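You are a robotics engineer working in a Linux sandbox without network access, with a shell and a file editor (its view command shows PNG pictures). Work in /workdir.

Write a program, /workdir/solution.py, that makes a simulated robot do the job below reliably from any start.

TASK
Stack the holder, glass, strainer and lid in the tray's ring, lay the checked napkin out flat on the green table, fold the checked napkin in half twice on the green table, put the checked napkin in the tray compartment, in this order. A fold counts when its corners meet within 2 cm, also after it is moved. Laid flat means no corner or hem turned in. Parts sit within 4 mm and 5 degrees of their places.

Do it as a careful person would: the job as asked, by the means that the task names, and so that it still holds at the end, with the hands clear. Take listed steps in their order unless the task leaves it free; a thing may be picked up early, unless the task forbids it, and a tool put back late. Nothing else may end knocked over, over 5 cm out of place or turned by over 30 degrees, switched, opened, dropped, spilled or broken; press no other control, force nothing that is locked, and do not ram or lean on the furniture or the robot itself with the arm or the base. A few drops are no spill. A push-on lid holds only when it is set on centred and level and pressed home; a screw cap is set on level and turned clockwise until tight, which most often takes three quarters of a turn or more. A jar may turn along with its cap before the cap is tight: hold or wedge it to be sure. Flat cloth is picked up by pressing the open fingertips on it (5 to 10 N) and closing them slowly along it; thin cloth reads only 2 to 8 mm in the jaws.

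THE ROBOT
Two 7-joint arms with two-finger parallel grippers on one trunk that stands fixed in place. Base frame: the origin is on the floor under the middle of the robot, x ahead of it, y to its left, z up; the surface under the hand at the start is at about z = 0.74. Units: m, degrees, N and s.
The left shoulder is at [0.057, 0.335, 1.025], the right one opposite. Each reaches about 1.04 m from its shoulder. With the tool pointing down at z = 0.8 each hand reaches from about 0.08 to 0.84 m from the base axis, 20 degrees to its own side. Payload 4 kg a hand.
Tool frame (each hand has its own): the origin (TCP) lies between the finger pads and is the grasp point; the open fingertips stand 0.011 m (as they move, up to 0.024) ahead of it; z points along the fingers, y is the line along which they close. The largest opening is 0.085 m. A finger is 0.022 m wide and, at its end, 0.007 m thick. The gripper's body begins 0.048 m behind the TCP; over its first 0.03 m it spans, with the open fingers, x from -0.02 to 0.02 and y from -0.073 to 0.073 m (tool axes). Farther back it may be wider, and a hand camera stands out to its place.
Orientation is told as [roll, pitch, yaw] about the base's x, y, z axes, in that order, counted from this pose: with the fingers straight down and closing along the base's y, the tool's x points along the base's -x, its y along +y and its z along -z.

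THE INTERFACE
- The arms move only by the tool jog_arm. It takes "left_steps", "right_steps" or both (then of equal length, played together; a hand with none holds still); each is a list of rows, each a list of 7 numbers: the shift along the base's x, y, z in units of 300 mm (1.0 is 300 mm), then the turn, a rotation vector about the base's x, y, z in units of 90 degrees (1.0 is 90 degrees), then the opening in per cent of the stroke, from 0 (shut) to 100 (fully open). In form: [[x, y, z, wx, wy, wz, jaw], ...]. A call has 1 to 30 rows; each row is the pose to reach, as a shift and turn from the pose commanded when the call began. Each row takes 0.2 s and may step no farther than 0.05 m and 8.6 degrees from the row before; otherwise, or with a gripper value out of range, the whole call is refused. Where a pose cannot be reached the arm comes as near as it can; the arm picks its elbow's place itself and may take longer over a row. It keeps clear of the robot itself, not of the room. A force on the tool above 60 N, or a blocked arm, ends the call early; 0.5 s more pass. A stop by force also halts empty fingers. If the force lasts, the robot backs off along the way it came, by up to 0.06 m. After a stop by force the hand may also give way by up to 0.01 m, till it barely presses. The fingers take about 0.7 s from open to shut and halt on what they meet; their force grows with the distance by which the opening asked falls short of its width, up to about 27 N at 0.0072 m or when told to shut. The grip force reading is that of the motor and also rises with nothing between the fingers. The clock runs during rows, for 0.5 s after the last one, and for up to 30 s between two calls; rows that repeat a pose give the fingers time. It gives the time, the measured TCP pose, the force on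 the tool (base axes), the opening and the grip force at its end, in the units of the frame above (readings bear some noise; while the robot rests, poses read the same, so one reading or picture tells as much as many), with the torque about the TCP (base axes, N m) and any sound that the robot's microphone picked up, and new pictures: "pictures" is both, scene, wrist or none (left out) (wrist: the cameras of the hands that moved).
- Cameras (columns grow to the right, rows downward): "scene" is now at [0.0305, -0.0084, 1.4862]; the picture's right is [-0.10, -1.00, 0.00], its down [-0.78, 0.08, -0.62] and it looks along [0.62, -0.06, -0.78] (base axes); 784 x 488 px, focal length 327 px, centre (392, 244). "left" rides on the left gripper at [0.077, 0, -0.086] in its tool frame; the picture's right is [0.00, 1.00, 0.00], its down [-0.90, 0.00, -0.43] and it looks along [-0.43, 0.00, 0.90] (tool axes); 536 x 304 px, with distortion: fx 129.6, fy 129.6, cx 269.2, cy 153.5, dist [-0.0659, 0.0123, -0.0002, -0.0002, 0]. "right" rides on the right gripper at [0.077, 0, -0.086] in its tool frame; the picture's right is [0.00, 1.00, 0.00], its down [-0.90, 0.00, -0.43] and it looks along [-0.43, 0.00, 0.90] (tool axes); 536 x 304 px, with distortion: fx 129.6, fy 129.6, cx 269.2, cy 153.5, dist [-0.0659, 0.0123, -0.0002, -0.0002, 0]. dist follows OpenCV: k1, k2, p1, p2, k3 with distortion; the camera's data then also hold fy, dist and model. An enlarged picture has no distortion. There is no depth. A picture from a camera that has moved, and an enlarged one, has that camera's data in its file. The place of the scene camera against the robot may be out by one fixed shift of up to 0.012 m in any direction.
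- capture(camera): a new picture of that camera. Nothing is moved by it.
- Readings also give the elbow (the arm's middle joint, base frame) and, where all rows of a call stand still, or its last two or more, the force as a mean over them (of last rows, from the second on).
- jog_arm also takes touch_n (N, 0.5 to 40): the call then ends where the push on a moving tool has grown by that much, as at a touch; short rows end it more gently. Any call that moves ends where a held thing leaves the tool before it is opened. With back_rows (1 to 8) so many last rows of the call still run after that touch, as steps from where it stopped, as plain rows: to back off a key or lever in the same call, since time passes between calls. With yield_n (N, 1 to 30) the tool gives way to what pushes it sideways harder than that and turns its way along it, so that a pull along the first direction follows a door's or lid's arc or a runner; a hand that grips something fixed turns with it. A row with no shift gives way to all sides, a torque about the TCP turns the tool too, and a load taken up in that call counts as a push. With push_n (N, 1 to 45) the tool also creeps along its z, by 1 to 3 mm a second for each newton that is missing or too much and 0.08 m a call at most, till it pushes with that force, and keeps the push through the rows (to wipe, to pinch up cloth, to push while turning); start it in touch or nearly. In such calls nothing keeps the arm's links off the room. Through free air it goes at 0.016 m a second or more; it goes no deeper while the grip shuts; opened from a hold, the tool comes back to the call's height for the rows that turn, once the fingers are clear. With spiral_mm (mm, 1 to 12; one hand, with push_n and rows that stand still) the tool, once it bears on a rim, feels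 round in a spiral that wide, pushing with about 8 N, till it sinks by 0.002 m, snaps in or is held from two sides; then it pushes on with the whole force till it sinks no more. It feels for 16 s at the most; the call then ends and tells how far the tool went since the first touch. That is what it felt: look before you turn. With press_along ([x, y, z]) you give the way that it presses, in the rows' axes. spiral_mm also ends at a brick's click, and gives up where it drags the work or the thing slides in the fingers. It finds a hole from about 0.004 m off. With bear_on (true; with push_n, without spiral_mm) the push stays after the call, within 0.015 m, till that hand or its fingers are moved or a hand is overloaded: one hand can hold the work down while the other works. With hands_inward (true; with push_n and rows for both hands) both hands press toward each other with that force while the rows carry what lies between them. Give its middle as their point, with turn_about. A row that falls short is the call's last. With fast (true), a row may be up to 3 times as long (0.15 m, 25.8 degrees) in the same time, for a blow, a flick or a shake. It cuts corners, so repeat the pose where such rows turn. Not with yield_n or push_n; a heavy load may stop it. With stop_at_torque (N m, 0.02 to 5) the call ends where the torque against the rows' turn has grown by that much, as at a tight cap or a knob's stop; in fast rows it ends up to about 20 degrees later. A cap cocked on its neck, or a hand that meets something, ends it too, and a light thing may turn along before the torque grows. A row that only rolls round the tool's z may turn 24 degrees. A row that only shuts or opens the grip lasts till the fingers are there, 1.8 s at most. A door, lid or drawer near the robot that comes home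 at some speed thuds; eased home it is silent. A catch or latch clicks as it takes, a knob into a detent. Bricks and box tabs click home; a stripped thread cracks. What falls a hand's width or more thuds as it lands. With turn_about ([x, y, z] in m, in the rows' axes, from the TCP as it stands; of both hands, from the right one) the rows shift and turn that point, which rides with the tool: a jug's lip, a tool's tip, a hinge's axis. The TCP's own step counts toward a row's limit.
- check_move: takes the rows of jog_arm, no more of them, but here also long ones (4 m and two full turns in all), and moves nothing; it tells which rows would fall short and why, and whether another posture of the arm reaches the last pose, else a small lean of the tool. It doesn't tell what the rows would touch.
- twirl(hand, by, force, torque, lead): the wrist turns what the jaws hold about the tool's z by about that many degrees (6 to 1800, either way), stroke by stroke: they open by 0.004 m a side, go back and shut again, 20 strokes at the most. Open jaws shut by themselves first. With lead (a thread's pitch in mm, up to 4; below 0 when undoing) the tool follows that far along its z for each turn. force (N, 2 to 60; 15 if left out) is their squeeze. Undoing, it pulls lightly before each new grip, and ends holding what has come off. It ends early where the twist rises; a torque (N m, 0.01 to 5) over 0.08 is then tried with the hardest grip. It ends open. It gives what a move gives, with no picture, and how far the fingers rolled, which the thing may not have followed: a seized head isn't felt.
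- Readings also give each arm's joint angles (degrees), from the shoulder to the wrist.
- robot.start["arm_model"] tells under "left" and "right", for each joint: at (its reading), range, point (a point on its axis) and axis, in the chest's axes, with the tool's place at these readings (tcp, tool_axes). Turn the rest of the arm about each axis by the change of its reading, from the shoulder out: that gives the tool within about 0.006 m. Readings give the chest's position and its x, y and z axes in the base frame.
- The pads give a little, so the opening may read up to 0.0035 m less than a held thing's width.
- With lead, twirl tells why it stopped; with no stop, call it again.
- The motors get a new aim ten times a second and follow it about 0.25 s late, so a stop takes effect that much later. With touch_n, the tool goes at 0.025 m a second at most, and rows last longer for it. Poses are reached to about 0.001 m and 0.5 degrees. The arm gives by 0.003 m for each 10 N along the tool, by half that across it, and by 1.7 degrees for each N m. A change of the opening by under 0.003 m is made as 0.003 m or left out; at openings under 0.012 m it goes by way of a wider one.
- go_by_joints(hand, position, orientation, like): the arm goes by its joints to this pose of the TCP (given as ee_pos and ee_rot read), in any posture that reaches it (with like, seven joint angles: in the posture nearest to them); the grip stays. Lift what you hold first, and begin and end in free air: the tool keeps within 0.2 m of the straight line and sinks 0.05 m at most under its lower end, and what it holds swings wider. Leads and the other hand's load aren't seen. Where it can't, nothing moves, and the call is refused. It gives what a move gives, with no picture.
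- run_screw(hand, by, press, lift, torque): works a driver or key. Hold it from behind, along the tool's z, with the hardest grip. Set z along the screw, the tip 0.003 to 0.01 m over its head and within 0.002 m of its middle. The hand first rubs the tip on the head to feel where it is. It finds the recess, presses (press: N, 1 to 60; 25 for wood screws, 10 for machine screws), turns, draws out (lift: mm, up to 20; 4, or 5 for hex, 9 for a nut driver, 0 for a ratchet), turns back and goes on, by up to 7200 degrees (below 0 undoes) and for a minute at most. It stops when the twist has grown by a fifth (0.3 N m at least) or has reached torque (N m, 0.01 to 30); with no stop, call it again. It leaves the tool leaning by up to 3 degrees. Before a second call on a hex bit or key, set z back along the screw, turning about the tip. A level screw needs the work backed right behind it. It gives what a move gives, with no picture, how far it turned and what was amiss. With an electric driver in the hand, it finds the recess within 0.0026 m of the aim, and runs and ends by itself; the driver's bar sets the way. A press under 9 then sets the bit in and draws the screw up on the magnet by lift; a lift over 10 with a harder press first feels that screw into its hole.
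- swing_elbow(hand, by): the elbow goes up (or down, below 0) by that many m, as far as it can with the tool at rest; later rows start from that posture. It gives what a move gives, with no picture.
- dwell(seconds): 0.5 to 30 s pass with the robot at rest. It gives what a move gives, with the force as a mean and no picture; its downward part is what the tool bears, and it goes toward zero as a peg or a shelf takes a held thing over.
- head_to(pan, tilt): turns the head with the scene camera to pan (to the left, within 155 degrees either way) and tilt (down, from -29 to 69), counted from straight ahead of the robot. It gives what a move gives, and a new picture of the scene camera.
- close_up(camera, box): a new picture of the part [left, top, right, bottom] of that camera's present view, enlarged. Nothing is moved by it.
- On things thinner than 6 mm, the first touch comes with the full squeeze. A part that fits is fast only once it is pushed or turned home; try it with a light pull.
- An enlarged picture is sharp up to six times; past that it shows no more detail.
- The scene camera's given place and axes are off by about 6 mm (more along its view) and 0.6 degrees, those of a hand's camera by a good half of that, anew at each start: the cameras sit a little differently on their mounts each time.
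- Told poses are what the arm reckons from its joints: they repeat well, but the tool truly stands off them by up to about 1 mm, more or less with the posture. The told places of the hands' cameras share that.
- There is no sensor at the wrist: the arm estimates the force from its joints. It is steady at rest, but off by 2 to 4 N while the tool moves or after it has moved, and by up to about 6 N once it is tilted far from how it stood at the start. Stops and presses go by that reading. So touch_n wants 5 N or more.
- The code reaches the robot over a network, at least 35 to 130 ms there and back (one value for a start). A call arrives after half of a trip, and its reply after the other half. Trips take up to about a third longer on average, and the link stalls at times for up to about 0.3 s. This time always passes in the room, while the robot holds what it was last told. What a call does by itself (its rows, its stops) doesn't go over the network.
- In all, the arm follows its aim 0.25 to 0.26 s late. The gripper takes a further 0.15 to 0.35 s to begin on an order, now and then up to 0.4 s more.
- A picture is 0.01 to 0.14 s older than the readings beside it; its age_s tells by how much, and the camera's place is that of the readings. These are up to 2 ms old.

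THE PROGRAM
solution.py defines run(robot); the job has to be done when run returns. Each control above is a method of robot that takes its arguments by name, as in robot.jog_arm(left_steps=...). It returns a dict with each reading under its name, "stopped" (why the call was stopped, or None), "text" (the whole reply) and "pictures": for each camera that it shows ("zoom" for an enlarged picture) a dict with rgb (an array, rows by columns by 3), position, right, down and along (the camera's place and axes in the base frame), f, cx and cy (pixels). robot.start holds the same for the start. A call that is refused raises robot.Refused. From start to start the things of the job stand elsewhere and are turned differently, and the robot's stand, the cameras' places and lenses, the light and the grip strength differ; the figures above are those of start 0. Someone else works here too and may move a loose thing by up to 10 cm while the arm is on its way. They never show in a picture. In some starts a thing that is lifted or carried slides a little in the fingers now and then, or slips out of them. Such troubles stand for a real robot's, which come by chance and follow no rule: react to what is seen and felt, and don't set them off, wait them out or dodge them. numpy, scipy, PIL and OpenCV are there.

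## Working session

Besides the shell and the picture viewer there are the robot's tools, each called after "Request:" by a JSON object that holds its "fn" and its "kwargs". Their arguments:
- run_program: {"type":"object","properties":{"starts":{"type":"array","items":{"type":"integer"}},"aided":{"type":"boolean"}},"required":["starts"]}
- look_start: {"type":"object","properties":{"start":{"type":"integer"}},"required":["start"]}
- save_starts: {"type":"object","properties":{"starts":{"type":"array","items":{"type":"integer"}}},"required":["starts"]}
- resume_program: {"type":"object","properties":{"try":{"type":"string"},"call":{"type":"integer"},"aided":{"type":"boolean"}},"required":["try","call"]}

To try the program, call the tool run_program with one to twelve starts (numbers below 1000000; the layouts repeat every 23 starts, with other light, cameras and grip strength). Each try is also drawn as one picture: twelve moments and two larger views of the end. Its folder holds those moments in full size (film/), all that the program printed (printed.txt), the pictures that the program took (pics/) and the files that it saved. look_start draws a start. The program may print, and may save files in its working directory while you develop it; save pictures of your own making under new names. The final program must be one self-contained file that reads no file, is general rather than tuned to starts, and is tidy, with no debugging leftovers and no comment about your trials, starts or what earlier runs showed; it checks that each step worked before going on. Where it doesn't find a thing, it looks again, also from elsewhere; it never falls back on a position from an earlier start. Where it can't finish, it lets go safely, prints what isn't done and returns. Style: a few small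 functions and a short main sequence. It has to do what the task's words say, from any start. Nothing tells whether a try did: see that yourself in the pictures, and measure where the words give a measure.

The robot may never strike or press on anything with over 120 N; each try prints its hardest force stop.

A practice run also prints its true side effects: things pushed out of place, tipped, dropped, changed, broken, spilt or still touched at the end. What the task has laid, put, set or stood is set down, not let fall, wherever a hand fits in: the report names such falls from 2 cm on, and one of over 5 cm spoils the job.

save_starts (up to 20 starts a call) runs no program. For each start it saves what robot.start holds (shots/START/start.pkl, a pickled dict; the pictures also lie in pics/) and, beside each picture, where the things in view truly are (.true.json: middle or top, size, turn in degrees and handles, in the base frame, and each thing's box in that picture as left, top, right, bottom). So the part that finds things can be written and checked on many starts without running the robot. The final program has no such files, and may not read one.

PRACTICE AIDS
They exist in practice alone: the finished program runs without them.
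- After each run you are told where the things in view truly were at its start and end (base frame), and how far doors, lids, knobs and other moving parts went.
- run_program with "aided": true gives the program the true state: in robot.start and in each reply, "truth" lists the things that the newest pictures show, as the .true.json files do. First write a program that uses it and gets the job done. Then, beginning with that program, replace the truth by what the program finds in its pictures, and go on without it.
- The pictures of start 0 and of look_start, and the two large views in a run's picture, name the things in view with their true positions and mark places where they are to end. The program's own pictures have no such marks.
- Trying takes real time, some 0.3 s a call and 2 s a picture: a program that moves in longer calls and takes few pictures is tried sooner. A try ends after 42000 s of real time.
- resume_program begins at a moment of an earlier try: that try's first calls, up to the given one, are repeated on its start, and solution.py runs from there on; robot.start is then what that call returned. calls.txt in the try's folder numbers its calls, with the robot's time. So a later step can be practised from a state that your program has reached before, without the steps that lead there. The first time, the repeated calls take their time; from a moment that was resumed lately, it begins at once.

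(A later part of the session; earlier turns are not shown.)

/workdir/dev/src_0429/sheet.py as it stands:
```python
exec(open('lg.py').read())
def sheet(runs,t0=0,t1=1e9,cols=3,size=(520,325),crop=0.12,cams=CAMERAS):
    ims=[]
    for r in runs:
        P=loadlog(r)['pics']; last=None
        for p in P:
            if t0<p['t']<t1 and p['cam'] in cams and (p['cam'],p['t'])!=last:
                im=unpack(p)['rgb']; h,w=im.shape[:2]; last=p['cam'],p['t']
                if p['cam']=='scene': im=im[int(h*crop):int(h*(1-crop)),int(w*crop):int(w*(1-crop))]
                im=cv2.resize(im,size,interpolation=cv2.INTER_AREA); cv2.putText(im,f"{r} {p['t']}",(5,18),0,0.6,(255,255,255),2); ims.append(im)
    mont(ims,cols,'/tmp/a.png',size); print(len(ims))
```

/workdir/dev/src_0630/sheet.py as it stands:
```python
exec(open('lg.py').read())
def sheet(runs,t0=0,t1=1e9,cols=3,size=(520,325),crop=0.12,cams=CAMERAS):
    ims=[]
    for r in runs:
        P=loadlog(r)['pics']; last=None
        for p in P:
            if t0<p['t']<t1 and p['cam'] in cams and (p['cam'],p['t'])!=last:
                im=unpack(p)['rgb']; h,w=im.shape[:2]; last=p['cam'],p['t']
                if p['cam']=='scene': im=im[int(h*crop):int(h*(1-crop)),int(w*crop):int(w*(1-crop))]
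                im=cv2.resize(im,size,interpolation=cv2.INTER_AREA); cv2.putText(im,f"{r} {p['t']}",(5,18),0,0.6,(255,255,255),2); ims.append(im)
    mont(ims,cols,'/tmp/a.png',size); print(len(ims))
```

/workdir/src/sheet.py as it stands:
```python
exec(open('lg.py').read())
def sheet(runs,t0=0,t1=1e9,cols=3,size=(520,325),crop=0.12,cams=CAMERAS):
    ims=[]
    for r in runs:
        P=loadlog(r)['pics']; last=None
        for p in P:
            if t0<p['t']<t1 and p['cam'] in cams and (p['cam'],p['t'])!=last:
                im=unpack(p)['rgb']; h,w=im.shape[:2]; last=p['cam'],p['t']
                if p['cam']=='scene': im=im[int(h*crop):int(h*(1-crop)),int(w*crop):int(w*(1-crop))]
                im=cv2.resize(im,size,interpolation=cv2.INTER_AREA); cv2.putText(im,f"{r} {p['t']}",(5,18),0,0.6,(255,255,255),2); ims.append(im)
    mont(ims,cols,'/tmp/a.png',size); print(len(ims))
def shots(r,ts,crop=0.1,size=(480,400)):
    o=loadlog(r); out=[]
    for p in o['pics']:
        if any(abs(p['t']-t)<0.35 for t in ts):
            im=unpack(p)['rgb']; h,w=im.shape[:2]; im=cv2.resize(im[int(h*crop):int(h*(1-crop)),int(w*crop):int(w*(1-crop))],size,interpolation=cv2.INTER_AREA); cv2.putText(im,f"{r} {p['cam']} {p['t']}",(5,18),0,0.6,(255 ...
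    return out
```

View /tmp/a.png

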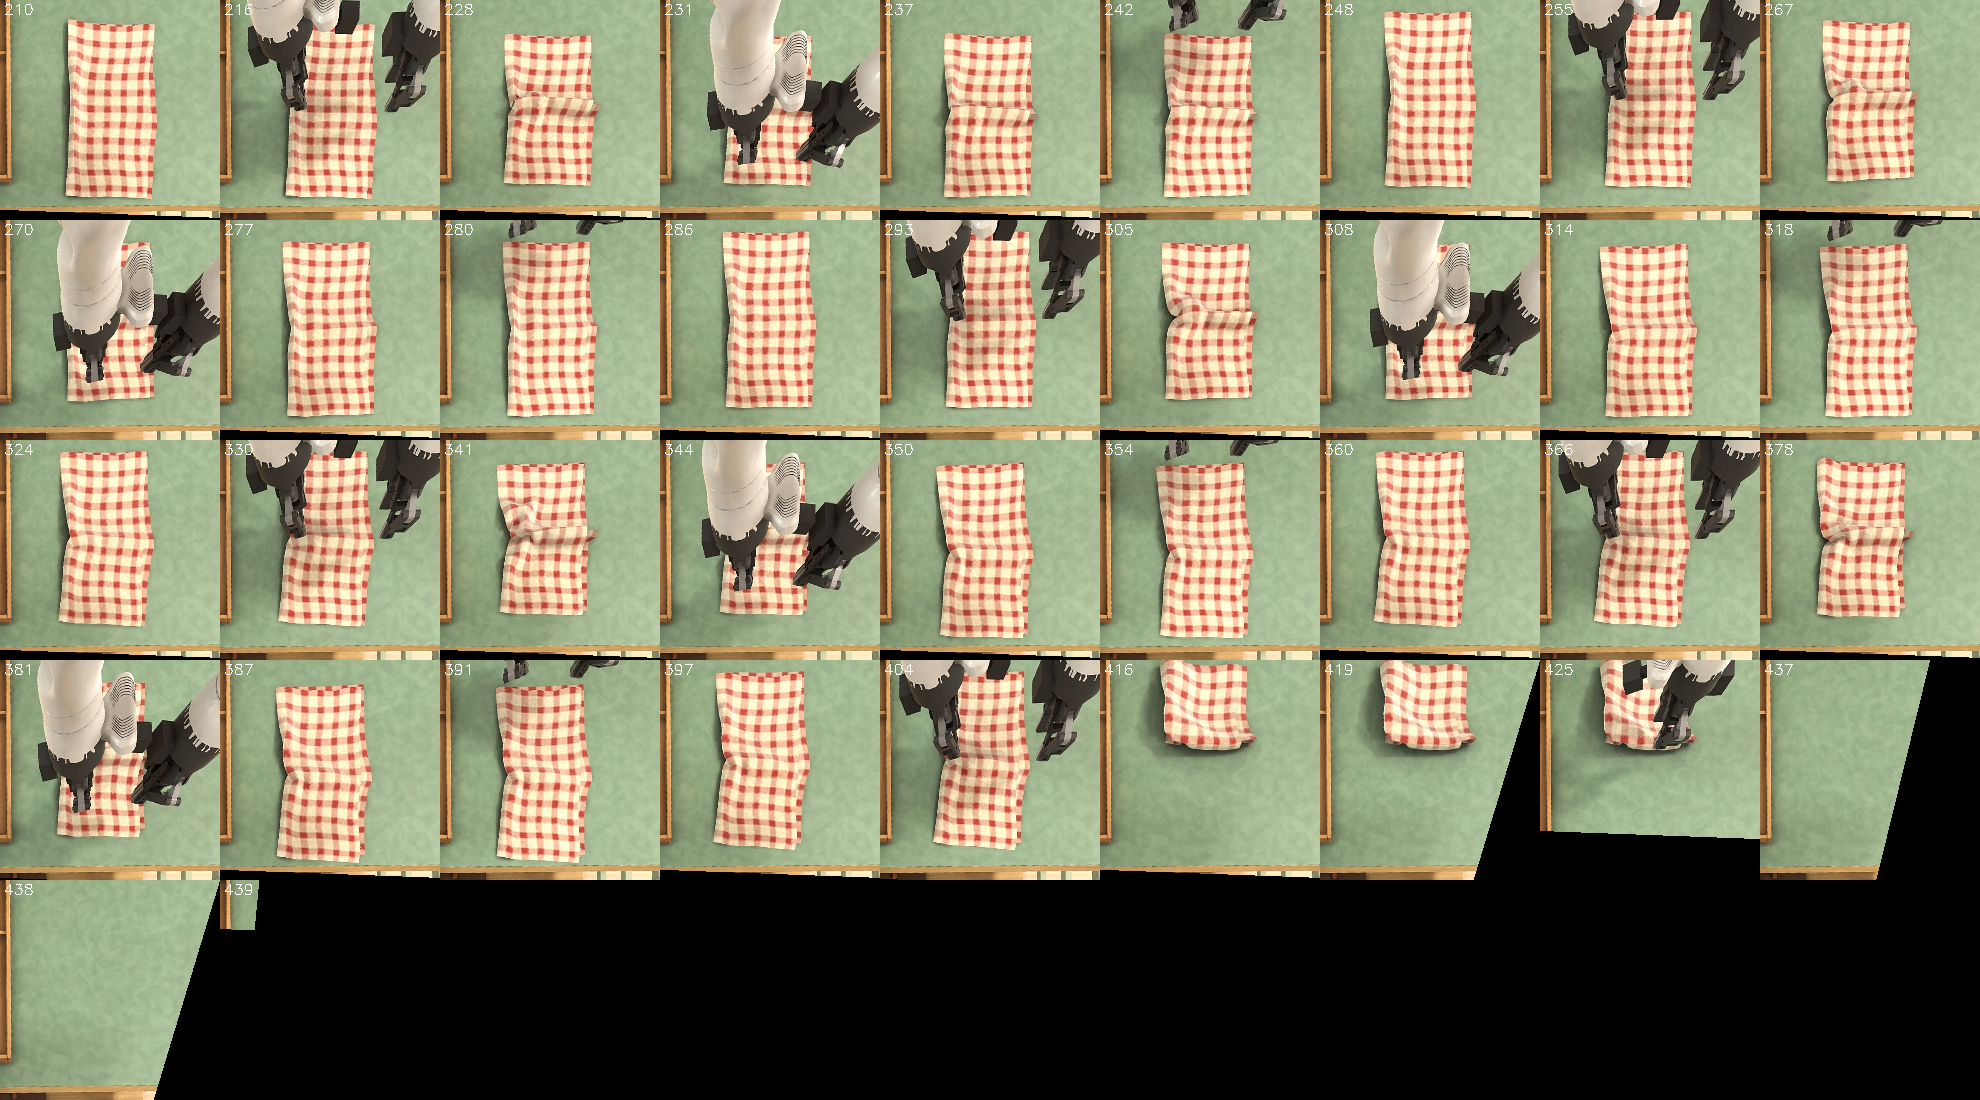

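```bash
cd /workdir/src; python3 st.py 094 102 114 | cut -c1-170; cat sq.py | head -30; python3 sq.py 102 114 | cut -c1-200
```

```text
094:300 [[0, -2], [1, 1]] st [14.0] L [(33, 4)] hang [19, 15] f2 None top 39 fin None
094:301 [[-2, 1], [2, 4]] st [13.6] L [(23, 34)] hang [23, 16] f2 21 top 20 fin 15
094:302 [[0, -7], [-2, 1]] st [13.6] L [(45, 3)] hang [24, 15] f2 70 top 19 fin 17
094:306 [[0, -6], [3, 1]] st [13.9] L [(23, 39)] hang [23, 16] f2 11 top 16 fin 11
094:307 [[-3, -7], [0, 1]] st [14.3] L [(24, 36)] hang [24, 15] f2 15 top 22 fin 16
094:308 [[-1, -8], [1, 0]] st [13.6] L [(29, 27)] hang [] f2 None top 45 fin None
094:311 [[-4, -9], [1, 0]] st [12.5] L [(28, 12)] hang [28, 20] f2 11 top 24 fin 5
094:312 [[-2, 1], [4, 2]] st [13.7] L [(24, 37)] hang [24, 16] f2 14 top 24 fin 13
094:313 [[-5, -1], [1, 0]] st [14.4] L [(23, 44)] hang [23, 16] f2 9 top 24 fin 28
094:314 [[3, -7], [2, -1]] st [13.1] L [(23, 10)] hang [20, 20] f2 55 top 30 fin 21
094:315 [[0, -8], [3, 0]] st [12.7] L [(24, 39)] hang [24, 15] f2 44 top 19 fin 17
094:317 [[0, -6], [-1, 2]] st [13.1] L [(32, 8)] hang [32, 19] f2 10 top 15 fin 18
102:368 [[0, -5], [3, 2]] st [12.9] L [(23, 42)] hang [23, 17] f2 8 top 15 fin 8
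102:372 [[-3, -1], [-7, 2]] st [12.2] L [(32, 8)] hang [32, 16] f2 8 top 31 fin 18
102:373 [[4, -7], [2, 1]] st [12.2] L [(17, 45), (20, 15), (17, 45), (17, 44), (17, 45), (28, 12)] hang [28, 17] f2 9 top 16 fin 13
102:374 [[3, -4], [3, 2]] st [13.6] L [(20, 32), (20, 4), (28, 3), (260, 0), (25, 5), (17, 32)] hang [17, 20] f2 18 top 27 fin 22
102:378 [[-4, -2], [1, 1]] st [14.3] L [(32, 13)] hang [32, 16] f2 9 top 15 fin 8
102:379 [[-5, -3], [3, 0]] st [13.2] L [(45, 4)] hang [39, 15] f2 13 top 18 fin 13
102:384 [[-1, 1], [3, 1]] st [14.0] L [(40, 5)] hang [32, 15] f2 8 top 17 fin 10
102:385 [[-6, -7], [1, 0]] st [12.1] L [(24, 44)] hang [24, 16] f2 11 top 16 fin 13
102:387 [[-4, -3], [-3, 3]] st [12.2] L [(16, 0), (24, 42)] hang [24, 16] f2 15 top 26 fin 14
102:388 [[1, -8], [2, 1]] st [13.9] L [(40, 7)] hang [36, 15] f2 7 top 16 fin 8
102:389 [[-3, -4], [1, 0]] st [13.4] L [(32, 12)] hang [29, 16] f2 11 top 17 fin 9
102:390 [[-2, -7], [2, 1]] st [13.1] L [(52, 3)] hang [23, 20] f2 9 top 15 fin 18
114:403 [[-3, -6], [1, -1]] st [12.7] L [(23, 33)] hang [23, 16] f2 14 top 19 fin 14
114:404 [[0, -4], [2, 0]] st [12.0] L [(257, 0), (53, 3)] hang [24, 15] f2 14 top 19 fin 14
114:405 [[-2, -8], [3, -1]] st [11.8] L [(65, 4), (31, 8)] hang [31, 19] f2 18 top 29 fin 12
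114:406 [[0, -6], [2, 0]] st [12.6] L [(29, 9)] hang [29, 15] f2 17 top 16 fin 17
114:407 [[-2, -9], [2, 0]] st [11.6] L [(25, 38)] hang [25, 17] f2 9 top 19 fin 8
114:408 [[-3, -5], [2, 1]] st [13.3] L [(23, 40)] hang [23, 16] f2 11 top 16 fin 19
114:409 [[-6, -5], [1, -1]] st [12.4] L [(32, 2)] hang [32, 21] f2 14 top 19 fin 13
114:410 [[0, -3], [1, 2]] st [13.8] L [(27, 7)] hang [27, 15] f2 13 top 15 fin 14
114:411 [[-2, 1], [0, 0]] st [13.5] L [(28, 7)] hang [28, 21] f2 6 top 16 fin 17
114:412 [[-3, -11], [-1, 1]] st [13.0] L [(53, 6)] hang [23, 17] f2 10 top 16 fin 13
114:413 [[-2, -10], [2, -1]] st [11.1] L [(24, 31)] hang [24, 15] f2 9 top 17 fin 6
114:414 [[0, -5], [0, 2]] st [14.0] L [(27, 21)] hang [27, 20] f2 9 top 15 fin 9
from sheet import *
import re
def scoops(pat):
  for d in sorted(glob.glob(f'/workdir/runs/{pat}*')):
    r=d.split('/')[-1]
    try: txt=open(d+'/full.txt').read(); o=loadlog(r)
    except Exception: continue
    m=re.search(r'([\d.]+) == fold_again done',txt); s=re.search(r'>> scooped: .*c1-c0 (\[.*?\]) c2-c0 (\[.*?\])',txt); f=re.search(r'>> fold_again: .*c1-c0 (\[.*?\]) c2-c0 (\[.*?\])',txt)
    if not(m and s): continue
    t=float(m[1]); k=[i for i,p in enumerate(o['pics']) if p['t']>t and p['cam']!='scene'][0]; v=o['views'][k]
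    ks=[i for i,p in enumerate(o['pics']) if abs(p['t']-t)<0.06 and p['cam']=='scene'][-1]; n=spot_napkin(o['views'][ks])
    if n is None: continue
    ahead=max(-leftward(unit(np.roll(n.corners,-1,0)-n.corners)),key=lambda u:u@towards(180)); e=n.span(n.centre,ahead)[1]; e=cloth_edge(v,e,-ahead)
    if e is None: continue
    z=o['pics'][ks]['truth']['checked napkin']['top_z']
    ph=[]
    for dd in (0.022,0.05,0.09):
        p=e-dd*ahead+UP*(0.006 if dd<0.03 else 0.003)+0.025*leftward(ahead)
        w=way_to_mark(v if dd<0.06 else o['views'][ks],p,-ahead,-leftward(ahead),0); ph.append((dd+w)*1000)
    ph=[(x-ph[0]+14.5)%29.1-14.5+ph[0] for x in ph]
    tr=re.findall(r'trace [\d.]+ \[\((.*?)\), \((.*?)\)\]',txt[m.end():])[:4]; h=1 if o['pics'][k]['cam']=='right' else 0
    yield r,o['pics'][k]['cam'],o['marks'][1],round(z*1000-740),np.round(ph,1).tolist(),(np.array(eval(s[1]))-eval(f[1]))[:2].tolist(),(np.array(eval(s[2]))-eval(f[2]))[:2].tolist(),' | '.join(x[h].split(',',1)[1].replace(',','') for x in tr)
if __name__=='__main__':
    for p in sys.argv[1:]:
        for x in scoops(p): print(*x)
102_start368 right -0.19 15 [34.5, 34.1, 33.1] [0, 1] [0, 1]  225 2 8 2.7 |  151 1 4 1.3 |  88 0 4 1.9 |  27 42 0 2.9
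102_start372 right -0.19 31 [34.3, 33.7, 32.8] [-5, 6] [0, 2]  223 2 10 2.8 |  161 1 4 1.7 |  67 4 7 3.0 |  29 37 4 3.2
102_start373 right -0.19 16 [35.0, 34.5, 35.3] [-1, 3] [0, 2]  224 2 10 2.6 |  157 0 5 1.5 |  92 1 4 2.3 |  28 45 1 3.9
102_start374 right -0.19 27 [34.9, 32.9, 34.8] [-7, -3] [-1, 0]  235 4 11 3.0 |  157 0 5 1.9 |  76 0 0 2.4 |  20 20 -2 3.1
102_start378 right -0.19 15 [34.4, 34.4, 37.7] [-1, 2] [1, 1]  228 2 9 2.4 |  140 1 2 1.4 |  80 0 10 1.3 |  32 25 4 1.3
102_start379 right -0.19 18 [34.7, 34.1, 36.5] [-2, 2] [-1, 1]  237 2 10 2.7 |  156 0 4 1.4 |  48 5 3 1.8 |  48 4 -1 3.5
102_start384 right -0.19 17 [34.3, 33.6, 35.0] [-1, 2] [-1, 2]  232 1 8 3.4 |  155 1 5 2.0 |  92 0 4 2.7 |  32 25 0 4.0
102_start385 right -0.19 16 [34.7, 33.8, 34.1] [-3, 4] [-1, 2]  228 3 10 2.8 |  156 1 4 1.7 |  76 0 2 2.4 |  27 31 -1 3.6
102_start387 right -0.19 26 [35.1, 33.3, 33.9] [-2, 6] [-2, 3]  228 3 12 3.8 |  140 4 5 3.2 |  96 7 10 4.9 |  24 42 14 10.1
102_start388 right -0.19 16 [35.2, 34.3, 31.7] [0, 2] [0, 0]  236 3 10 3.1 |  87 0 -1 3.0 |  29 30 -2 5.3
102_start389 right -0.19 17 [34.0, 33.8, 34.5] [-4, 4] [1, 2]  237 3 11 2.8 |  160 2 8 1.6 |  88 2 6 2.0 |  29 29 4 2.0
102_start390 right -0.19 15 [34.5, 33.9, 38.0] [-15, 0] [1, 2]  241 4 12 1.8 |  160 2 4 0.8 |  116 13 12 2.5 |  32 6 10 4.4
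114_start403 right -0.19 19 [34.6, 33.8, 29.8] [-1, 2] [0, 1]  224 2 9 2.8 |  127 0 6 1.7 |  88 4 7 1.9 |  88 3 4 2.0
114_start404 right -0.19 19 [33.6, 33.1, 33.4] [0, 2] [1, 0]  228 3 9 2.6 |  156 2 6 1.3 |  60 4 4 1.8 |  53 3 1 2.2
114_start405 right -0.19 29 [34.8, 31.7, 29.7] [-4, 1] [-3, 0]  228 3 8 2.4 |  149 0 4 1.3 |  103 5 9 2.6 |  53 35 9 5.9
114_start406 right -0.19 16 [34.9, 34.4, 31.8] [-2, 1] [0, 0]  229 2 10 2.5 |  161 1 6 1.6 |  64 2 8 1.7 |  29 40 4 1.8
114_start407 right -0.19 19 [34.4, 33.6, 37.2] [-3, 3] [-3, 3]  224 2 10 2.1 |  151 0 5 1.0 |  84 0 5 1.4 |  28 38 2 2.5
114_start408 right -0.19 16 [34.1, 33.7, 34.5] [-10, 5] [0, 3]  223 2 10 2.5 |  137 4 5 2.2 |  88 7 11 3.7 |  85 6 6 4.0
114_start409 right -0.19 19 [34.3, 34.0, 36.4] [-2, 2] [0, 0]  231 2 8 2.6 |  155 1 5 1.5 |  76 0 4 2.0 |  36 15 0 2.0
114_start410 right -0.19 15 [34.2, 33.8, 32.2] [-1, 0] [0, 0]  225 2 7 2.5 |  156 0 3 1.4 |  75 0 7 1.9 |  27 29 2 1.9
114_start411 right -0.19 16 [34.9, 35.0, 36.2] [-17, 8] [0, 7]  227 3 8 2.3 |  164 3 4 1.4 |  115 10 9 2.9 |  28 20 7 4.4
114_start412 right -0.19 16 [34.8, 34.3, 39.5] [-17, 9] [2, 6]  228 2 12 2.5 |  139 3 5 1.6 |  23 24 2 6.3
114_start413 right -0.19 17 [34.1, 33.5, 35.3] [0, 1] [1, 0]  231 3 12 2.6 |  152 0 5 1.2 |  84 1 2 2.0 |  33 19 -1 3.1
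114_start414 right -0.19 15 [34.9, 34.5, 38.4] [-2, 1] [-1, 1]  227 2 10 2.7 |  152 0 1 1.6 |  80 0 9 1.8 |  35 16 4 1.8
```

```bash
cd /workdir/runs; for d in 11[5-9]_* 120_*; do echo $d; grep -h '^##' $d/printed.txt | cut -c1-120; grep -h trace $d/full.txt | cut -c1-100 | head -12; done
```

```text
115_start411
## VARIANT 411in30 .
## before along [-1, -3, 1] lat [-5, -3, -4] max 6
## scooped 0.0032 19.2 along [-1, -4, -11] lat [-5, -2, -5] max 13
## final top 0.772 along [0, -4, -18] lat [-3, 2, -6] max 20
   trace 147.5 [(30, 255, 0, 3, 237.4), (26, 231, 3, 10, 2.0)]
   trace 149.0 [(30, 255, 0, 3, 237.4), (18, 140, 2, 5, 1.1)]
   trace 150.6 [(30, 255, 0, 3, 237.3), (10, 91, 2, 6, 1.3)]
   trace 152.0 [(30, 255, 0, 3, 237.4), (0, 32, 19, 3, 1.6)]
116_start411
## VARIANT 411in35 .
## before along [-1, -3, 1] lat [-5, -3, -4] max 6
## scooped 0.0024 20.2 along [0, -3, -13] lat [-5, -1, -6] max 15
## final top 0.771 along [-3, -4, -22] lat [-4, 5, -3] max 22
   trace 149.9 [(30, 255, 0, 1, 237.2), (26, 231, 3, 9, 2.1)]
   trace 151.3 [(30, 255, 0, 1, 237.2), (18, 178, 0, 5, 1.2)]
   trace 153.0 [(30, 255, 0, 0, 237.2), (10, 112, 7, 8, 1.7)]
   trace 154.2 [(30, 255, 0, 0, 237.1), (0, 24, 20, 4, 2.4)]
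117_start411
## VARIANT 411in16 .
## before along [-1, -3, 1] lat [-5, -3, -4] max 6
## scooped 0.0088 15.9 along [-1, -5, -13] lat [-4, 2, 4] max 15
## final top 0.756 along [4, -3, -3] lat [-1, -4, -10] max 12
   trace 148.5 [(30, 255, 0, 0, 237.0), (26, 234, 3, 8, 2.2)]
   trace 149.5 [(30, 255, 0, 0, 237.0), (18, 157, 0, 5, 1.3)]
   trace 151.0 [(30, 255, 0, 0, 237.0), (10, 105, 11, 10, 2.6)]
   trace 152.2 [(30, 255, 0, 0, 237.0), (0, 88, 16, 6, 3.6)]
   trace 175.2 [(30, 255, 0, 0, 237.0), (26, 234, 3, 12, 2.2)]
   trace 176.7 [(30, 255, 0, 0, 237.0), (18, 164, 2, 6, 1.2)]
   trace 177.7 [(30, 255, 0, 0, 237.0), (10, 49, 0, 3, 1.9)]
   trace 179.1 [(30, 255, 0, 0, 236.9), (0, 0, 17, 0, 2.1)]
   trace 181.4 [(30, 255, 0, 0, 236.9), (30, 259, 0, 0, 37.4)]
   trace 200.2 [(30, 255, 0, 0, 236.5), (26, 231, 3, 11, 2.3)]
   trace 201.7 [(30, 255, 0, 0, 236.5), (18, 161, 1, 4, 1.2)]
   trace 202.7 [(30, 255, 0, 0, 236.5), (10, 63, 0, 8, 1.6)]
118_start412
## VARIANT 412in30 .
## before along [2, -1, 3] lat [-8, -5, -9] max 10
## scooped 0.0033 24.0 along [4, 1, -6] lat [-6, -2, -3] max 12
## final top 0.763 along [2, -1, -10] lat [-6, 2, -2] max 13
   trace 140.3 [(30, 251, 0, 0, 237.2), (26, 208, 3, 10, 2.4)]
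   trace 141.2 [(30, 251, 0, 0, 237.3), (18, 129, 0, 5, 1.2)]
   trace 143.0 [(30, 251, 0, 0, 237.2), (10, 83, 0, 8, 1.7)]
   trace 144.3 [(30, 251, 0, 0, 237.2), (0, 33, 24, 4, 1.6)]
119_start412
## VARIANT 412in35 .
## before along [2, -1, 3] lat [-8, -5, -9] max 10
## scooped 0.0109 39.4 along [3, 0, 0] lat [-6, -4, -6] max 8
## final top 0.766 along [2, 0, -9] lat [-6, -1, -4] max 12
   trace 140.6 [(30, 251, 0, 0, 237.0), (26, 224, 2, 9, 2.4)]
   trace 142.1 [(30, 251, 0, 0, 237.0), (18, 135, 4, 5, 1.1)]
   trace 143.5 [(30, 251, 0, 0, 237.0), (10, 125, 19, 8, 2.1)]
   trace 144.8 [(30, 251, 0, 0, 236.9), (0, 109, 39, 5, 2.1)]
120_start412
## VARIANT 412in16 .
## before along [2, -1, 3] lat [-8, -5, -9] max 10
## scooped 0.0026 39.0 along [3, 0, 2] lat [-7, -3, -7] max 8
## final top 0.763 along [1, -1, 0] lat [-5, 2, -2] max 8
   trace 140.2 [(30, 251, 0, 1, 236.2), (26, 228, 2, 8, 2.4)]
   trace 141.6 [(30, 251, 0, 1, 236.1), (18, 155, 0, 2, 1.5)]
   trace 142.6 [(30, 251, 0, 1, 236.2), (10, 89, 6, 5, 3.7)]
   trace 144.5 [(30, 251, 0, 0, 236.1), (0, 26, 39, 9, 8.8)]
```

```bash
cd /workdir/src; cat see.py | sed -n 1,400p | grep -n "^def \|^class \|    def " ; sed -n '/^class Eyes/,/^def /p' see.py; sed -n '/^def survey/,/^class /p' stack.py see.py parts.py | head -80; sed -n '/^def tray_now/,/^$/p' *.py | head -20
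```

```text
8:class View:
11:    def __init__(self, picture, green, fix=np.zeros(6)):
22:    def correct(self, fix):
29:    def scale(self, point):
33:    def project(self, points):
37:    def onto(self, pixels, z):
42:    def sample(self, pixels, image=None):
50:    def across(self, points, tangents):
57:class Eyes:
60:    def __init__(self, robot, arms):
67:    def picture(self, camera, point=None, half=None):
82:    def look(self, camera, point=None, half=None):
88:    def both(self, point, half=0.075):
91:    def calibrate(self, hand):
99:    def shift_scene(self, shift):
103:    def turn_head(self, pan, tilt):
108:def redness(colour):
112:def blueness(colour):
116:def table_green(picture):
127:def plan_grid(cell, z=TABLE, low=(0.25, -0.8), high=(1.05, 0.8)):
132:def peak(profiles, offsets):
145:def fit_fingers(view, position, axes):
155:    def misfit(fix):
178:def spot_tray(view):
195:def tray_outline(tray, view):
208:def on_tray(tray, points):
212:def tray_edges(tray, view, reach):
226:def fit_tray(view, known=None):
238:    def misfit(change):
253:def tray_support(tray, view):
259:def tray_now(eyes, tray):
271:def measure_tray(arms, eyes):
289:def survey(arms, eyes):
class Eyes:
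    """Takes enlarged pictures with the scene camera and the hands' cameras."""

    def __init__(self, robot, arms):
        self.robot, self.arms = robot, arms
        self.raw = dict(robot.start["pictures"])
        self.poses = {h: arms.pose(h) for h in HANDS}
        self.green = dict.fromkeys(CAMERAS)
        self.fix = dict.fromkeys(CAMERAS, np.zeros(6))

    def picture(self, camera, point=None, half=None):
        """The whole view, or the part that shows half (m) to every side of point."""
        raw = self.raw[camera]
        size = np.array(raw["rgb"].shape[1::-1])
        middle, span = size / 2, size / 2
        if point is not None:
            if camera in HANDS:
                (p0, axes0), (p, axes) = self.poses[camera], self.arms.pose(camera)
                point = p0 + axes0 @ axes.T @ (point - p)
            view = View(raw, (1, 1, 1), self.fix[camera])
            span = span * min(1, half * view.f / max(0.05, (point - view.position) @ view.axes[:, 2]) / span[1])
            middle = np.clip(view.project(point), span, size - span)
        box = [int(round(v)) for v in (*(middle - span), *(middle + span))]
        return self.robot.close_up(camera=camera, box=box)["pictures"]["zoom"]

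    def look(self, camera, point=None, half=None):
        picture = self.picture(camera, point, half)
        if self.green[camera] is None:
            self.green[camera] = table_green(picture if point is None else self.picture(camera))
        return View(picture, self.green[camera], self.fix[camera])

    def both(self, point, half=0.075):
        return [self.look("scene", point, half + 0.025), self.look("left", point, half)]

    def calibrate(self, hand):
        """Measures how a hand's camera sits on its mount; tells whether that worked."""
        position, axes = self.arms.pose(hand)
        fix = fit_fingers(View(self.picture(hand, position, 0.036), (128, 128, 128)), position, axes)
        if fix is not None:
            self.fix[hand] = fix
        return fix is not None

    def shift_scene(self, shift):
        """Corrects the scene camera's place by a shift in the base frame."""
        self.fix["scene"] = self.fix["scene"] + np.append(shift @ View(self.raw["scene"], (1, 1, 1)).axes, np.zeros(3))

    def turn_head(self, pan, tilt):
        self.arms.state = self.robot.head_to(pan=pan, tilt=tilt)
        self.raw["scene"] = self.arms.state["pictures"]["scene"]


def redness(colour):
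def survey(arms, eyes):
    """Gives the tray's (x, y, yaw), looking again with the hands aside and the head turned if need be."""
    for pan in (0, 25, -25, 0):
        tray = measure_tray(arms, eyes)
        if tray is not None:
            return tray
        arms.travel({"left": (np.array([0.42, 0.55, 1.0]), tool(-90 if pan else -270)),
                     "right": (np.array([0.42, -0.55, 1.0]), tool(-255))})
        eyes.turn_head(pan, 50)
    raise Trouble("the tray is not to be seen")


# ---------------------------------------------------------------- seeing the round parts

BOARD = TABLE + 0.012
FLOOR = TABLE + 0.006

# Where the fingers take a part: its width and height there, how far the tips go past that, and how far off they start.
Hold = namedtuple("Hold", "width height depth back")


class Shape:
def tray_now(eyes, tray):
    """The tray's (x, y, yaw) if it shows clearly better in a new place nearby, else the known one."""
    view = eyes.look("scene", on_tray(tray, np.zeros(3)), 0.28)
    seen = fit_tray(view)
    if seen:
        change = np.append(seen[0][:2] - tray[:2], wrap(2 * (seen[0][2] - tray[2])) / 2)
        nearby = norm(change[:2]) < 0.13 and abs(change[2]) < 35
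        if nearby and tray_support(tray + change, view) > tray_support(tray, view) + 30:
            return tray + change
    return tray
```

```bash
cd /workdir/src; cat core.py
```

```text
"""Stacks the tea glass set in the tray's ring, then spreads the napkin, folds it twice and puts it in the tray.

Lengths are in metres and angles in degrees, in the robot's base frame, unless noted otherwise.
"""
from collections import namedtuple
from contextlib import suppress
from itertools import cycle, product

import cv2
import numpy as np
from scipy.ndimage import gaussian_filter1d
from scipy.optimize import least_squares
from scipy.spatial.transform import Rotation

HANDS = ("left", "right")
UP = np.array([0.0, 0.0, 1.0])
TABLE = 0.74
STROKE = 0.085
EMPTY = 0.0008
WRIST = 0.3095
SHOULDER = {"left": np.array([0.057, 0.335, 1.025]), "right": np.array([0.057, -0.335, 1.025])}
FINGERS_DOWN = np.diag([-1.0, 1.0, -1.0])


class Trouble(Exception):
    """A step did not work out."""


class Slipped(Trouble):
    """What a hand held has left it."""


# ---------------------------------------------------------------- geometry

def norm(v):
    return np.linalg.norm(v, axis=-1)


def unit(v):
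    v = np.asarray(v, float)
    return v / (norm(v)[..., None] + 1e-12)


def level(v):
    return np.asarray(v, float) * [1, 1, 0]


def heading(v):
    return np.degrees(np.arctan2(v[1], v[0]))


def towards(degrees):
    return np.array([np.cos(np.radians(degrees)), np.sin(np.radians(degrees)), 0.0])


def leftward(way):
    return np.cross(UP, way)


def turn(axis, degrees):
    return Rotation.from_rotvec(unit(axis) * np.radians(degrees)).as_matrix()


def angle(a, b):
    return np.degrees(np.arccos(np.clip(unit(a) @ unit(b), -1, 1)))


def tool(yaw, pitch=0.0):
    """Tool axes: fingers down, turned by yaw, leaning to the camera's side by pitch."""
    return turn(UP, yaw) @ FINGERS_DOWN @ turn([0, 1, 0], pitch)


def bearing(hand, point):
    return heading(point - SHOULDER[hand])


def wrap(degrees):
    return (degrees + 180) % 360 - 180


def align(a, b):
    """The smallest turn that takes direction a to direction b."""
    return turn(np.cross(a, b), angle(a, b))


def yaw_of(axes):
    return heading(-(align(axes[:, 2], -UP) @ axes)[:, 0])


def twist(hand, position, axes):
    """About how far the last joint stands from the middle of its range."""
    return wrap(bearing(hand, position) - 180 - yaw_of(axes))


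def stretch(hand, position, axes):
    """Distance from shoulder to wrist."""
    return norm(position - WRIST * axes[:, 2] - SHOULDER[hand])


def reachable(hand, position, axes):
    return 0.255 < stretch(hand, position, axes) < 0.712 and abs(twist(hand, position, axes)) < 150


def fingertips(width):
    """How far the fingertips stand ahead of the TCP at this opening."""
    return 0.0245 - 0.0135 * (width / STROKE) ** 2.2


TIP = fingertips(0)


def within_reach(hand, tip, axes, hinge=None):
    """These axes, leaning from or to the shoulder as far as it takes to get the shut fingertips to tip."""
    hinge = -leftward(level(tip - SHOULDER[hand])) if hinge is None else hinge
    for lean in sorted(range(-20, 56), key=abs):
        leaning = turn(hinge, lean) @ axes
        if 0.275 < stretch(hand, tip - TIP * leaning[:, 2], leaning) < 0.703:
            return leaning
    return axes


def aloft(hand, point, axes, height):
    """The pose that has the fingertips at this height over point."""
    tip = level(point) + UP * height
    axes = within_reach(hand, tip, axes)
    return tip - TIP * axes[:, 2], axes


# ---------------------------------------------------------------- arms

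class Arms:
    """Moves the hands along straight lines and keeps the newest readings."""

    def __init__(self, robot):
        self.robot = robot
        self.state = robot.start
        self.jaw = {h: min(100.0, 100 * self.width(h) / STROKE) for h in HANDS}

    def pose(self, hand):
        axes = Rotation.from_euler("xyz", self.state[hand + "_ee_rot"], degrees=True).as_matrix()
        return np.array(self.state[hand + "_ee_pos"], float), axes @ FINGERS_DOWN

    def width(self, hand):
        return self.state[hand + "_gripper_width"]

    def wait(self, seconds):
        self.state = self.robot.dwell(seconds=seconds)

    def rows(self, paths, step, swing):
        """Cuts paths of (position, axes, jaw) into rows; None keeps a value."""
        now = {h: (*self.pose(h), self.jaw[h]) for h in paths}
        rows = {h: [] for h in paths}
        for points in zip(*paths.values()):
            goal = {h: [old if new is None else new for old, new in zip(now[h], (*p, None, None, None))]
                    for h, p in zip(paths, points)}
            spin = {h: Rotation.from_matrix(goal[h][1] @ now[h][1].T).as_rotvec() for h in paths}
            need = max(max(norm(goal[h][0] - now[h][0]) / step, np.degrees(norm(spin[h])) / swing) for h in paths)
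            count = max(1, int(np.ceil(need - 1e-6)))
            for h in paths:
                (p, axes, jaw), (p1, _, jaw1) = now[h], goal[h]
                rows[h] += [(p + t * (p1 - p), Rotation.from_rotvec(t * spin[h]).as_matrix() @ axes, jaw + t * (jaw1 - jaw))
                            for t in np.arange(1, count + 1) / count]
            now = goal
        return rows

    def go(self, paths, step=0.045, swing=8.0, **options):
        """Plays the paths of one or both hands together; tells why it stopped early, if it did."""
        rows = self.rows(paths, step, swing)
        while any(rows.values()):
            steps = {}
            for h in rows:
                p0, axes0 = self.pose(h)
                steps[h] = np.array([[*(p - p0) / 0.3, *Rotation.from_matrix(axes @ axes0.T).as_rotvec() / (np.pi / 2),
                                      np.clip(jaw, 0, 100)] for p, axes, jaw in rows[h][:30]])
            count = min(int(np.cumprod(norm(s[:, 3:6]) < 1.75).sum()) for s in steps.values())
            self.state = self.robot.jog_arm(**{h + "_steps": s[:count].tolist() for h, s in steps.items()}, **options)
            for h in rows:
                self.jaw[h] = rows[h][count - 1][2]
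                rows[h] = rows[h][count:]
            if "left the tool" in (self.state["stopped"] or ""):
                raise Slipped("what the hand held has slipped out")
            if self.state["stopped"] or "out of reach" in self.state["text"]:
                return self.state["stopped"] or "out of reach"
        return None

    def carry(self, paths, step):
        """Takes cloth along paths, passing over rows that fall short; tells whether the hands got to their ends."""
        rows = self.rows(paths, step, 8.0)
        while any(rows.values()):
            # Fingers that settle on bunched cloth are reported like a slip.
            with suppress(Slipped):
                rows = rows if self.go(rows) else {}
            if min(self.width(h) for h in paths) < EMPTY:
                raise Slipped("the napkin has slipped out")
            if rows:
                nearest = sum(norm([row[0] for row in rows[h]] - self.pose(h)[0]) for h in rows).argmin()
                rows = {h: rows[h][nearest + 1:] for h in rows}
        return all(norm(self.pose(h)[0] - paths[h][-1][0]) < 0.02 for h in paths)

    def raise_elbows(self):
        """Sets elbows upright that have sunk towards the other arm."""
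        for hand, side in zip(HANDS, (1, -1)):
            position, axes = self.pose(hand)
            outward = side * leftward(unit(level(position - WRIST * axes[:, 2] - SHOULDER[hand])))
            if (self.state[hand + "_elbow"] - SHOULDER[hand]) @ outward < -0.05:
                with suppress(self.robot.Refused):
                    self.state = self.robot.swing_elbow(hand=hand, by=0.3)

    def move(self, hand, position=None, axes=None, jaw=None, **options):
        return self.go({hand: [(position, axes, jaw)]}, **options)

    def arrived(self, hand, position, axes):
        p, now = self.pose(hand)
        return norm(p - position) < 0.005 and Rotation.from_matrix(axes @ now.T).magnitude() < 0.05

    def route(self, hand, position, axes, jaw):
        """A straight path that turns the hand the way round that its last joint allows."""
        p0, axes0 = self.pose(hand)
        joint = self.state[hand + "_joint angles"][6] * (1 if hand == "left" else -1)
        twist0 = joint + wrap(twist(hand, p0, axes0) - joint)
        spin = wrap(bearing(hand, position) - bearing(hand, p0)) - twist(hand, position, axes) + twist0
        lean0, lean1 = (Rotation.from_matrix(align(-UP, a[:, 2])).as_rotvec() for a in (axes0, axes))
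        count = int(max(norm(position - p0) / 0.044, (abs(spin) + np.degrees(norm(lean1 - lean0))) / 7.9)) + 1
        return [(p0 + t * (position - p0),
                 Rotation.from_rotvec(lean0 + t * (lean1 - lean0)).as_matrix() @ tool(yaw_of(axes0) + t * spin), jaw)
                for t in np.arange(1, count + 1) / count]

    def travel(self, goals, jaw=None):
        """Takes hands through free air to their (position, axes)."""
        paths = {h: self.route(h, *goal, jaw) for h, goal in goals.items()}
        count = max(map(len, paths.values()))
        self.go({h: path + path[-1:] * (count - len(path)) for h, path in paths.items()})
        for hand, (position, axes) in goals.items():
            if not self.arrived(hand, position, axes):
                self.go({hand: self.route(hand, position, axes, jaw)})
            if not self.arrived(hand, position, axes):
                self.change_posture(hand, position, axes)

    def change_posture(self, hand, position, axes):
        side = 1 if hand == "left" else -1
        like = [-side * bearing(hand, position), 35, 0, 80, 0, 65, side * twist(hand, position, axes)]
        orientation = Rotation.from_matrix(axes @ FINGERS_DOWN).as_euler("xyz", degrees=True)
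        try:
            self.state = self.robot.go_by_joints(hand=hand, position=position.tolist(),
                                                 orientation=orientation.tolist(), like=[float(q) for q in like])
        except self.robot.Refused:
            raise Trouble(f"the {hand} hand cannot get where it is needed") from None
```

```bash
cd /workdir/src; sed -n '/^def measure_tray/,/^def survey/p' see.py; for s in 431 432 433 435; do echo $s; awk '{print $1,$4}' ../runs/121_start$s/calls.txt | awk '{c=substr($2,1,1); if(c!=p){printf " %s@%s",c,$1}; p=c}' | cut -c 330-900; echo; done; ls ../runs/121_start433/pics | grep png | tail -22 | tr '\n' ' '; ls ../runs/121_start433/film
```

```text
def measure_tray(arms, eyes):
    """Calibrates the hands' cameras, measures the tray with one of them and calibrates the scene camera by it."""
    rough = spot_tray(eyes.look("scene"))
    if rough is None:
        return None
    middle = on_tray(rough, np.zeros(3))
    scene = eyes.look("scene", middle, 0.22)
    yaw = -90 if arms.state["left_joint angles"][6] < 0 else -270
    arms.travel({"left": aloft("left", middle + 0.03 * towards(yaw), tool(yaw), 0.93),
                 "right": aloft("right", middle + [0, -0.5, 0], tool(-270), 0.9)}, jaw=100)
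    close = all(eyes.calibrate(hand) for hand in HANDS) and fit_tray(eyes.look("left", middle, 0.2))
    both = close and fit_tray(scene, close[0])
    if not both:
        return None
    tray, eyes.fix["scene"] = both
    return tray


def survey(arms, eyes):
431
j@142 c@144 j@147 c@148 j@149 c@161 j@162 s@163 j@164 c@165 j@167 c@168 j@169 c@179 j@180 c@182 j@183 c@188 j@189 c@191 j@192 c@197 j@198 c@200 j@202 c@203 j@204 c@213 j@214 c@216 j@217 c@222 j@223 c@225 j@226 c@231 j@232 c@234 j@236 c@237 j@238 c@247 j@248 c@250 j@251 c@256 j@257 c@259 j@260 c@265 j@266 c@268 j@270 c@271 j@272 c@282 j@283 c@285 j@286 c@291 j@292 c@294 j@295 c@300 j@301 c@303 j@305 c@306 j@307 c@317 j@318 s@319 c@320 j@321 c@324 j@325 c@326 j@327 c@336

432
@138 c@143 j@144 c@146 j@147 c@152 j@153 c@155 j@156 c@161 j@162 c@164 j@167 c@168 j@169 c@181 j@182 c@184 j@186 c@187 j@188 c@197 j@198 c@200 j@201 c@206 j@207 s@208 j@209 c@210 j@211 c@216 j@217 c@219 j@221 c@222 j@223 c@233 j@234 c@236 j@237 c@242 j@243 c@245 j@246 c@251 j@252 c@254 j@256 c@257 j@258 c@268 j@269 c@271 j@272 c@277 j@278 c@280 j@281 c@286 j@287 c@289 j@291 c@292 j@293 c@302 j@303 c@305 j@306 c@311 j@312 c@314 j@315 c@320 j@321 c@323 j@325 c@326 j@327 c@337 j@338 c@340 j@341 c@346 j@347 c@349 j@350 c@355 j@356 s@357 j@358 c@359 j@361 c@362 j@363 c@

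433
 j@144 c@145 j@146 c@158 j@159 s@160 j@161 c@162 j@164 c@165 j@166 c@176 j@177 s@178 c@179 j@180 c@183 j@184 c@185 j@186 c@196

435
j@139 c@141 j@142 c@147 j@148 s@149 j@150 c@151 j@154 c@155 j@156 c@167 j@168 c@170 j@172 c@173 j@174 c@185 j@186 s@187 c@188 j@189 c@192 j@193 c@194 j@195 c@205

132_zoom.png 136_zoom.png 143_zoom.png 146_zoom.png 153_zoom.png 156_zoom.png 163_zoom.png 166_zoom.png 167_zoom.png 168_zoom.png 171_zoom.png 186_zoom.png 191_zoom.png 192_zoom.png 194_zoom.png 207_zoom.png 210_zoom.png 214_zoom.png 217_zoom.png 229_zoom.png 230_zoom.png 231_zoom.png 00_0s.png
01_33s.png
02_53s.png
03_70s.png
04_88s.png
05_104s.png
06_130s.png
07_153s.png
08_182s.png
09_216s.png
10_257s.png
11_296s.png
```

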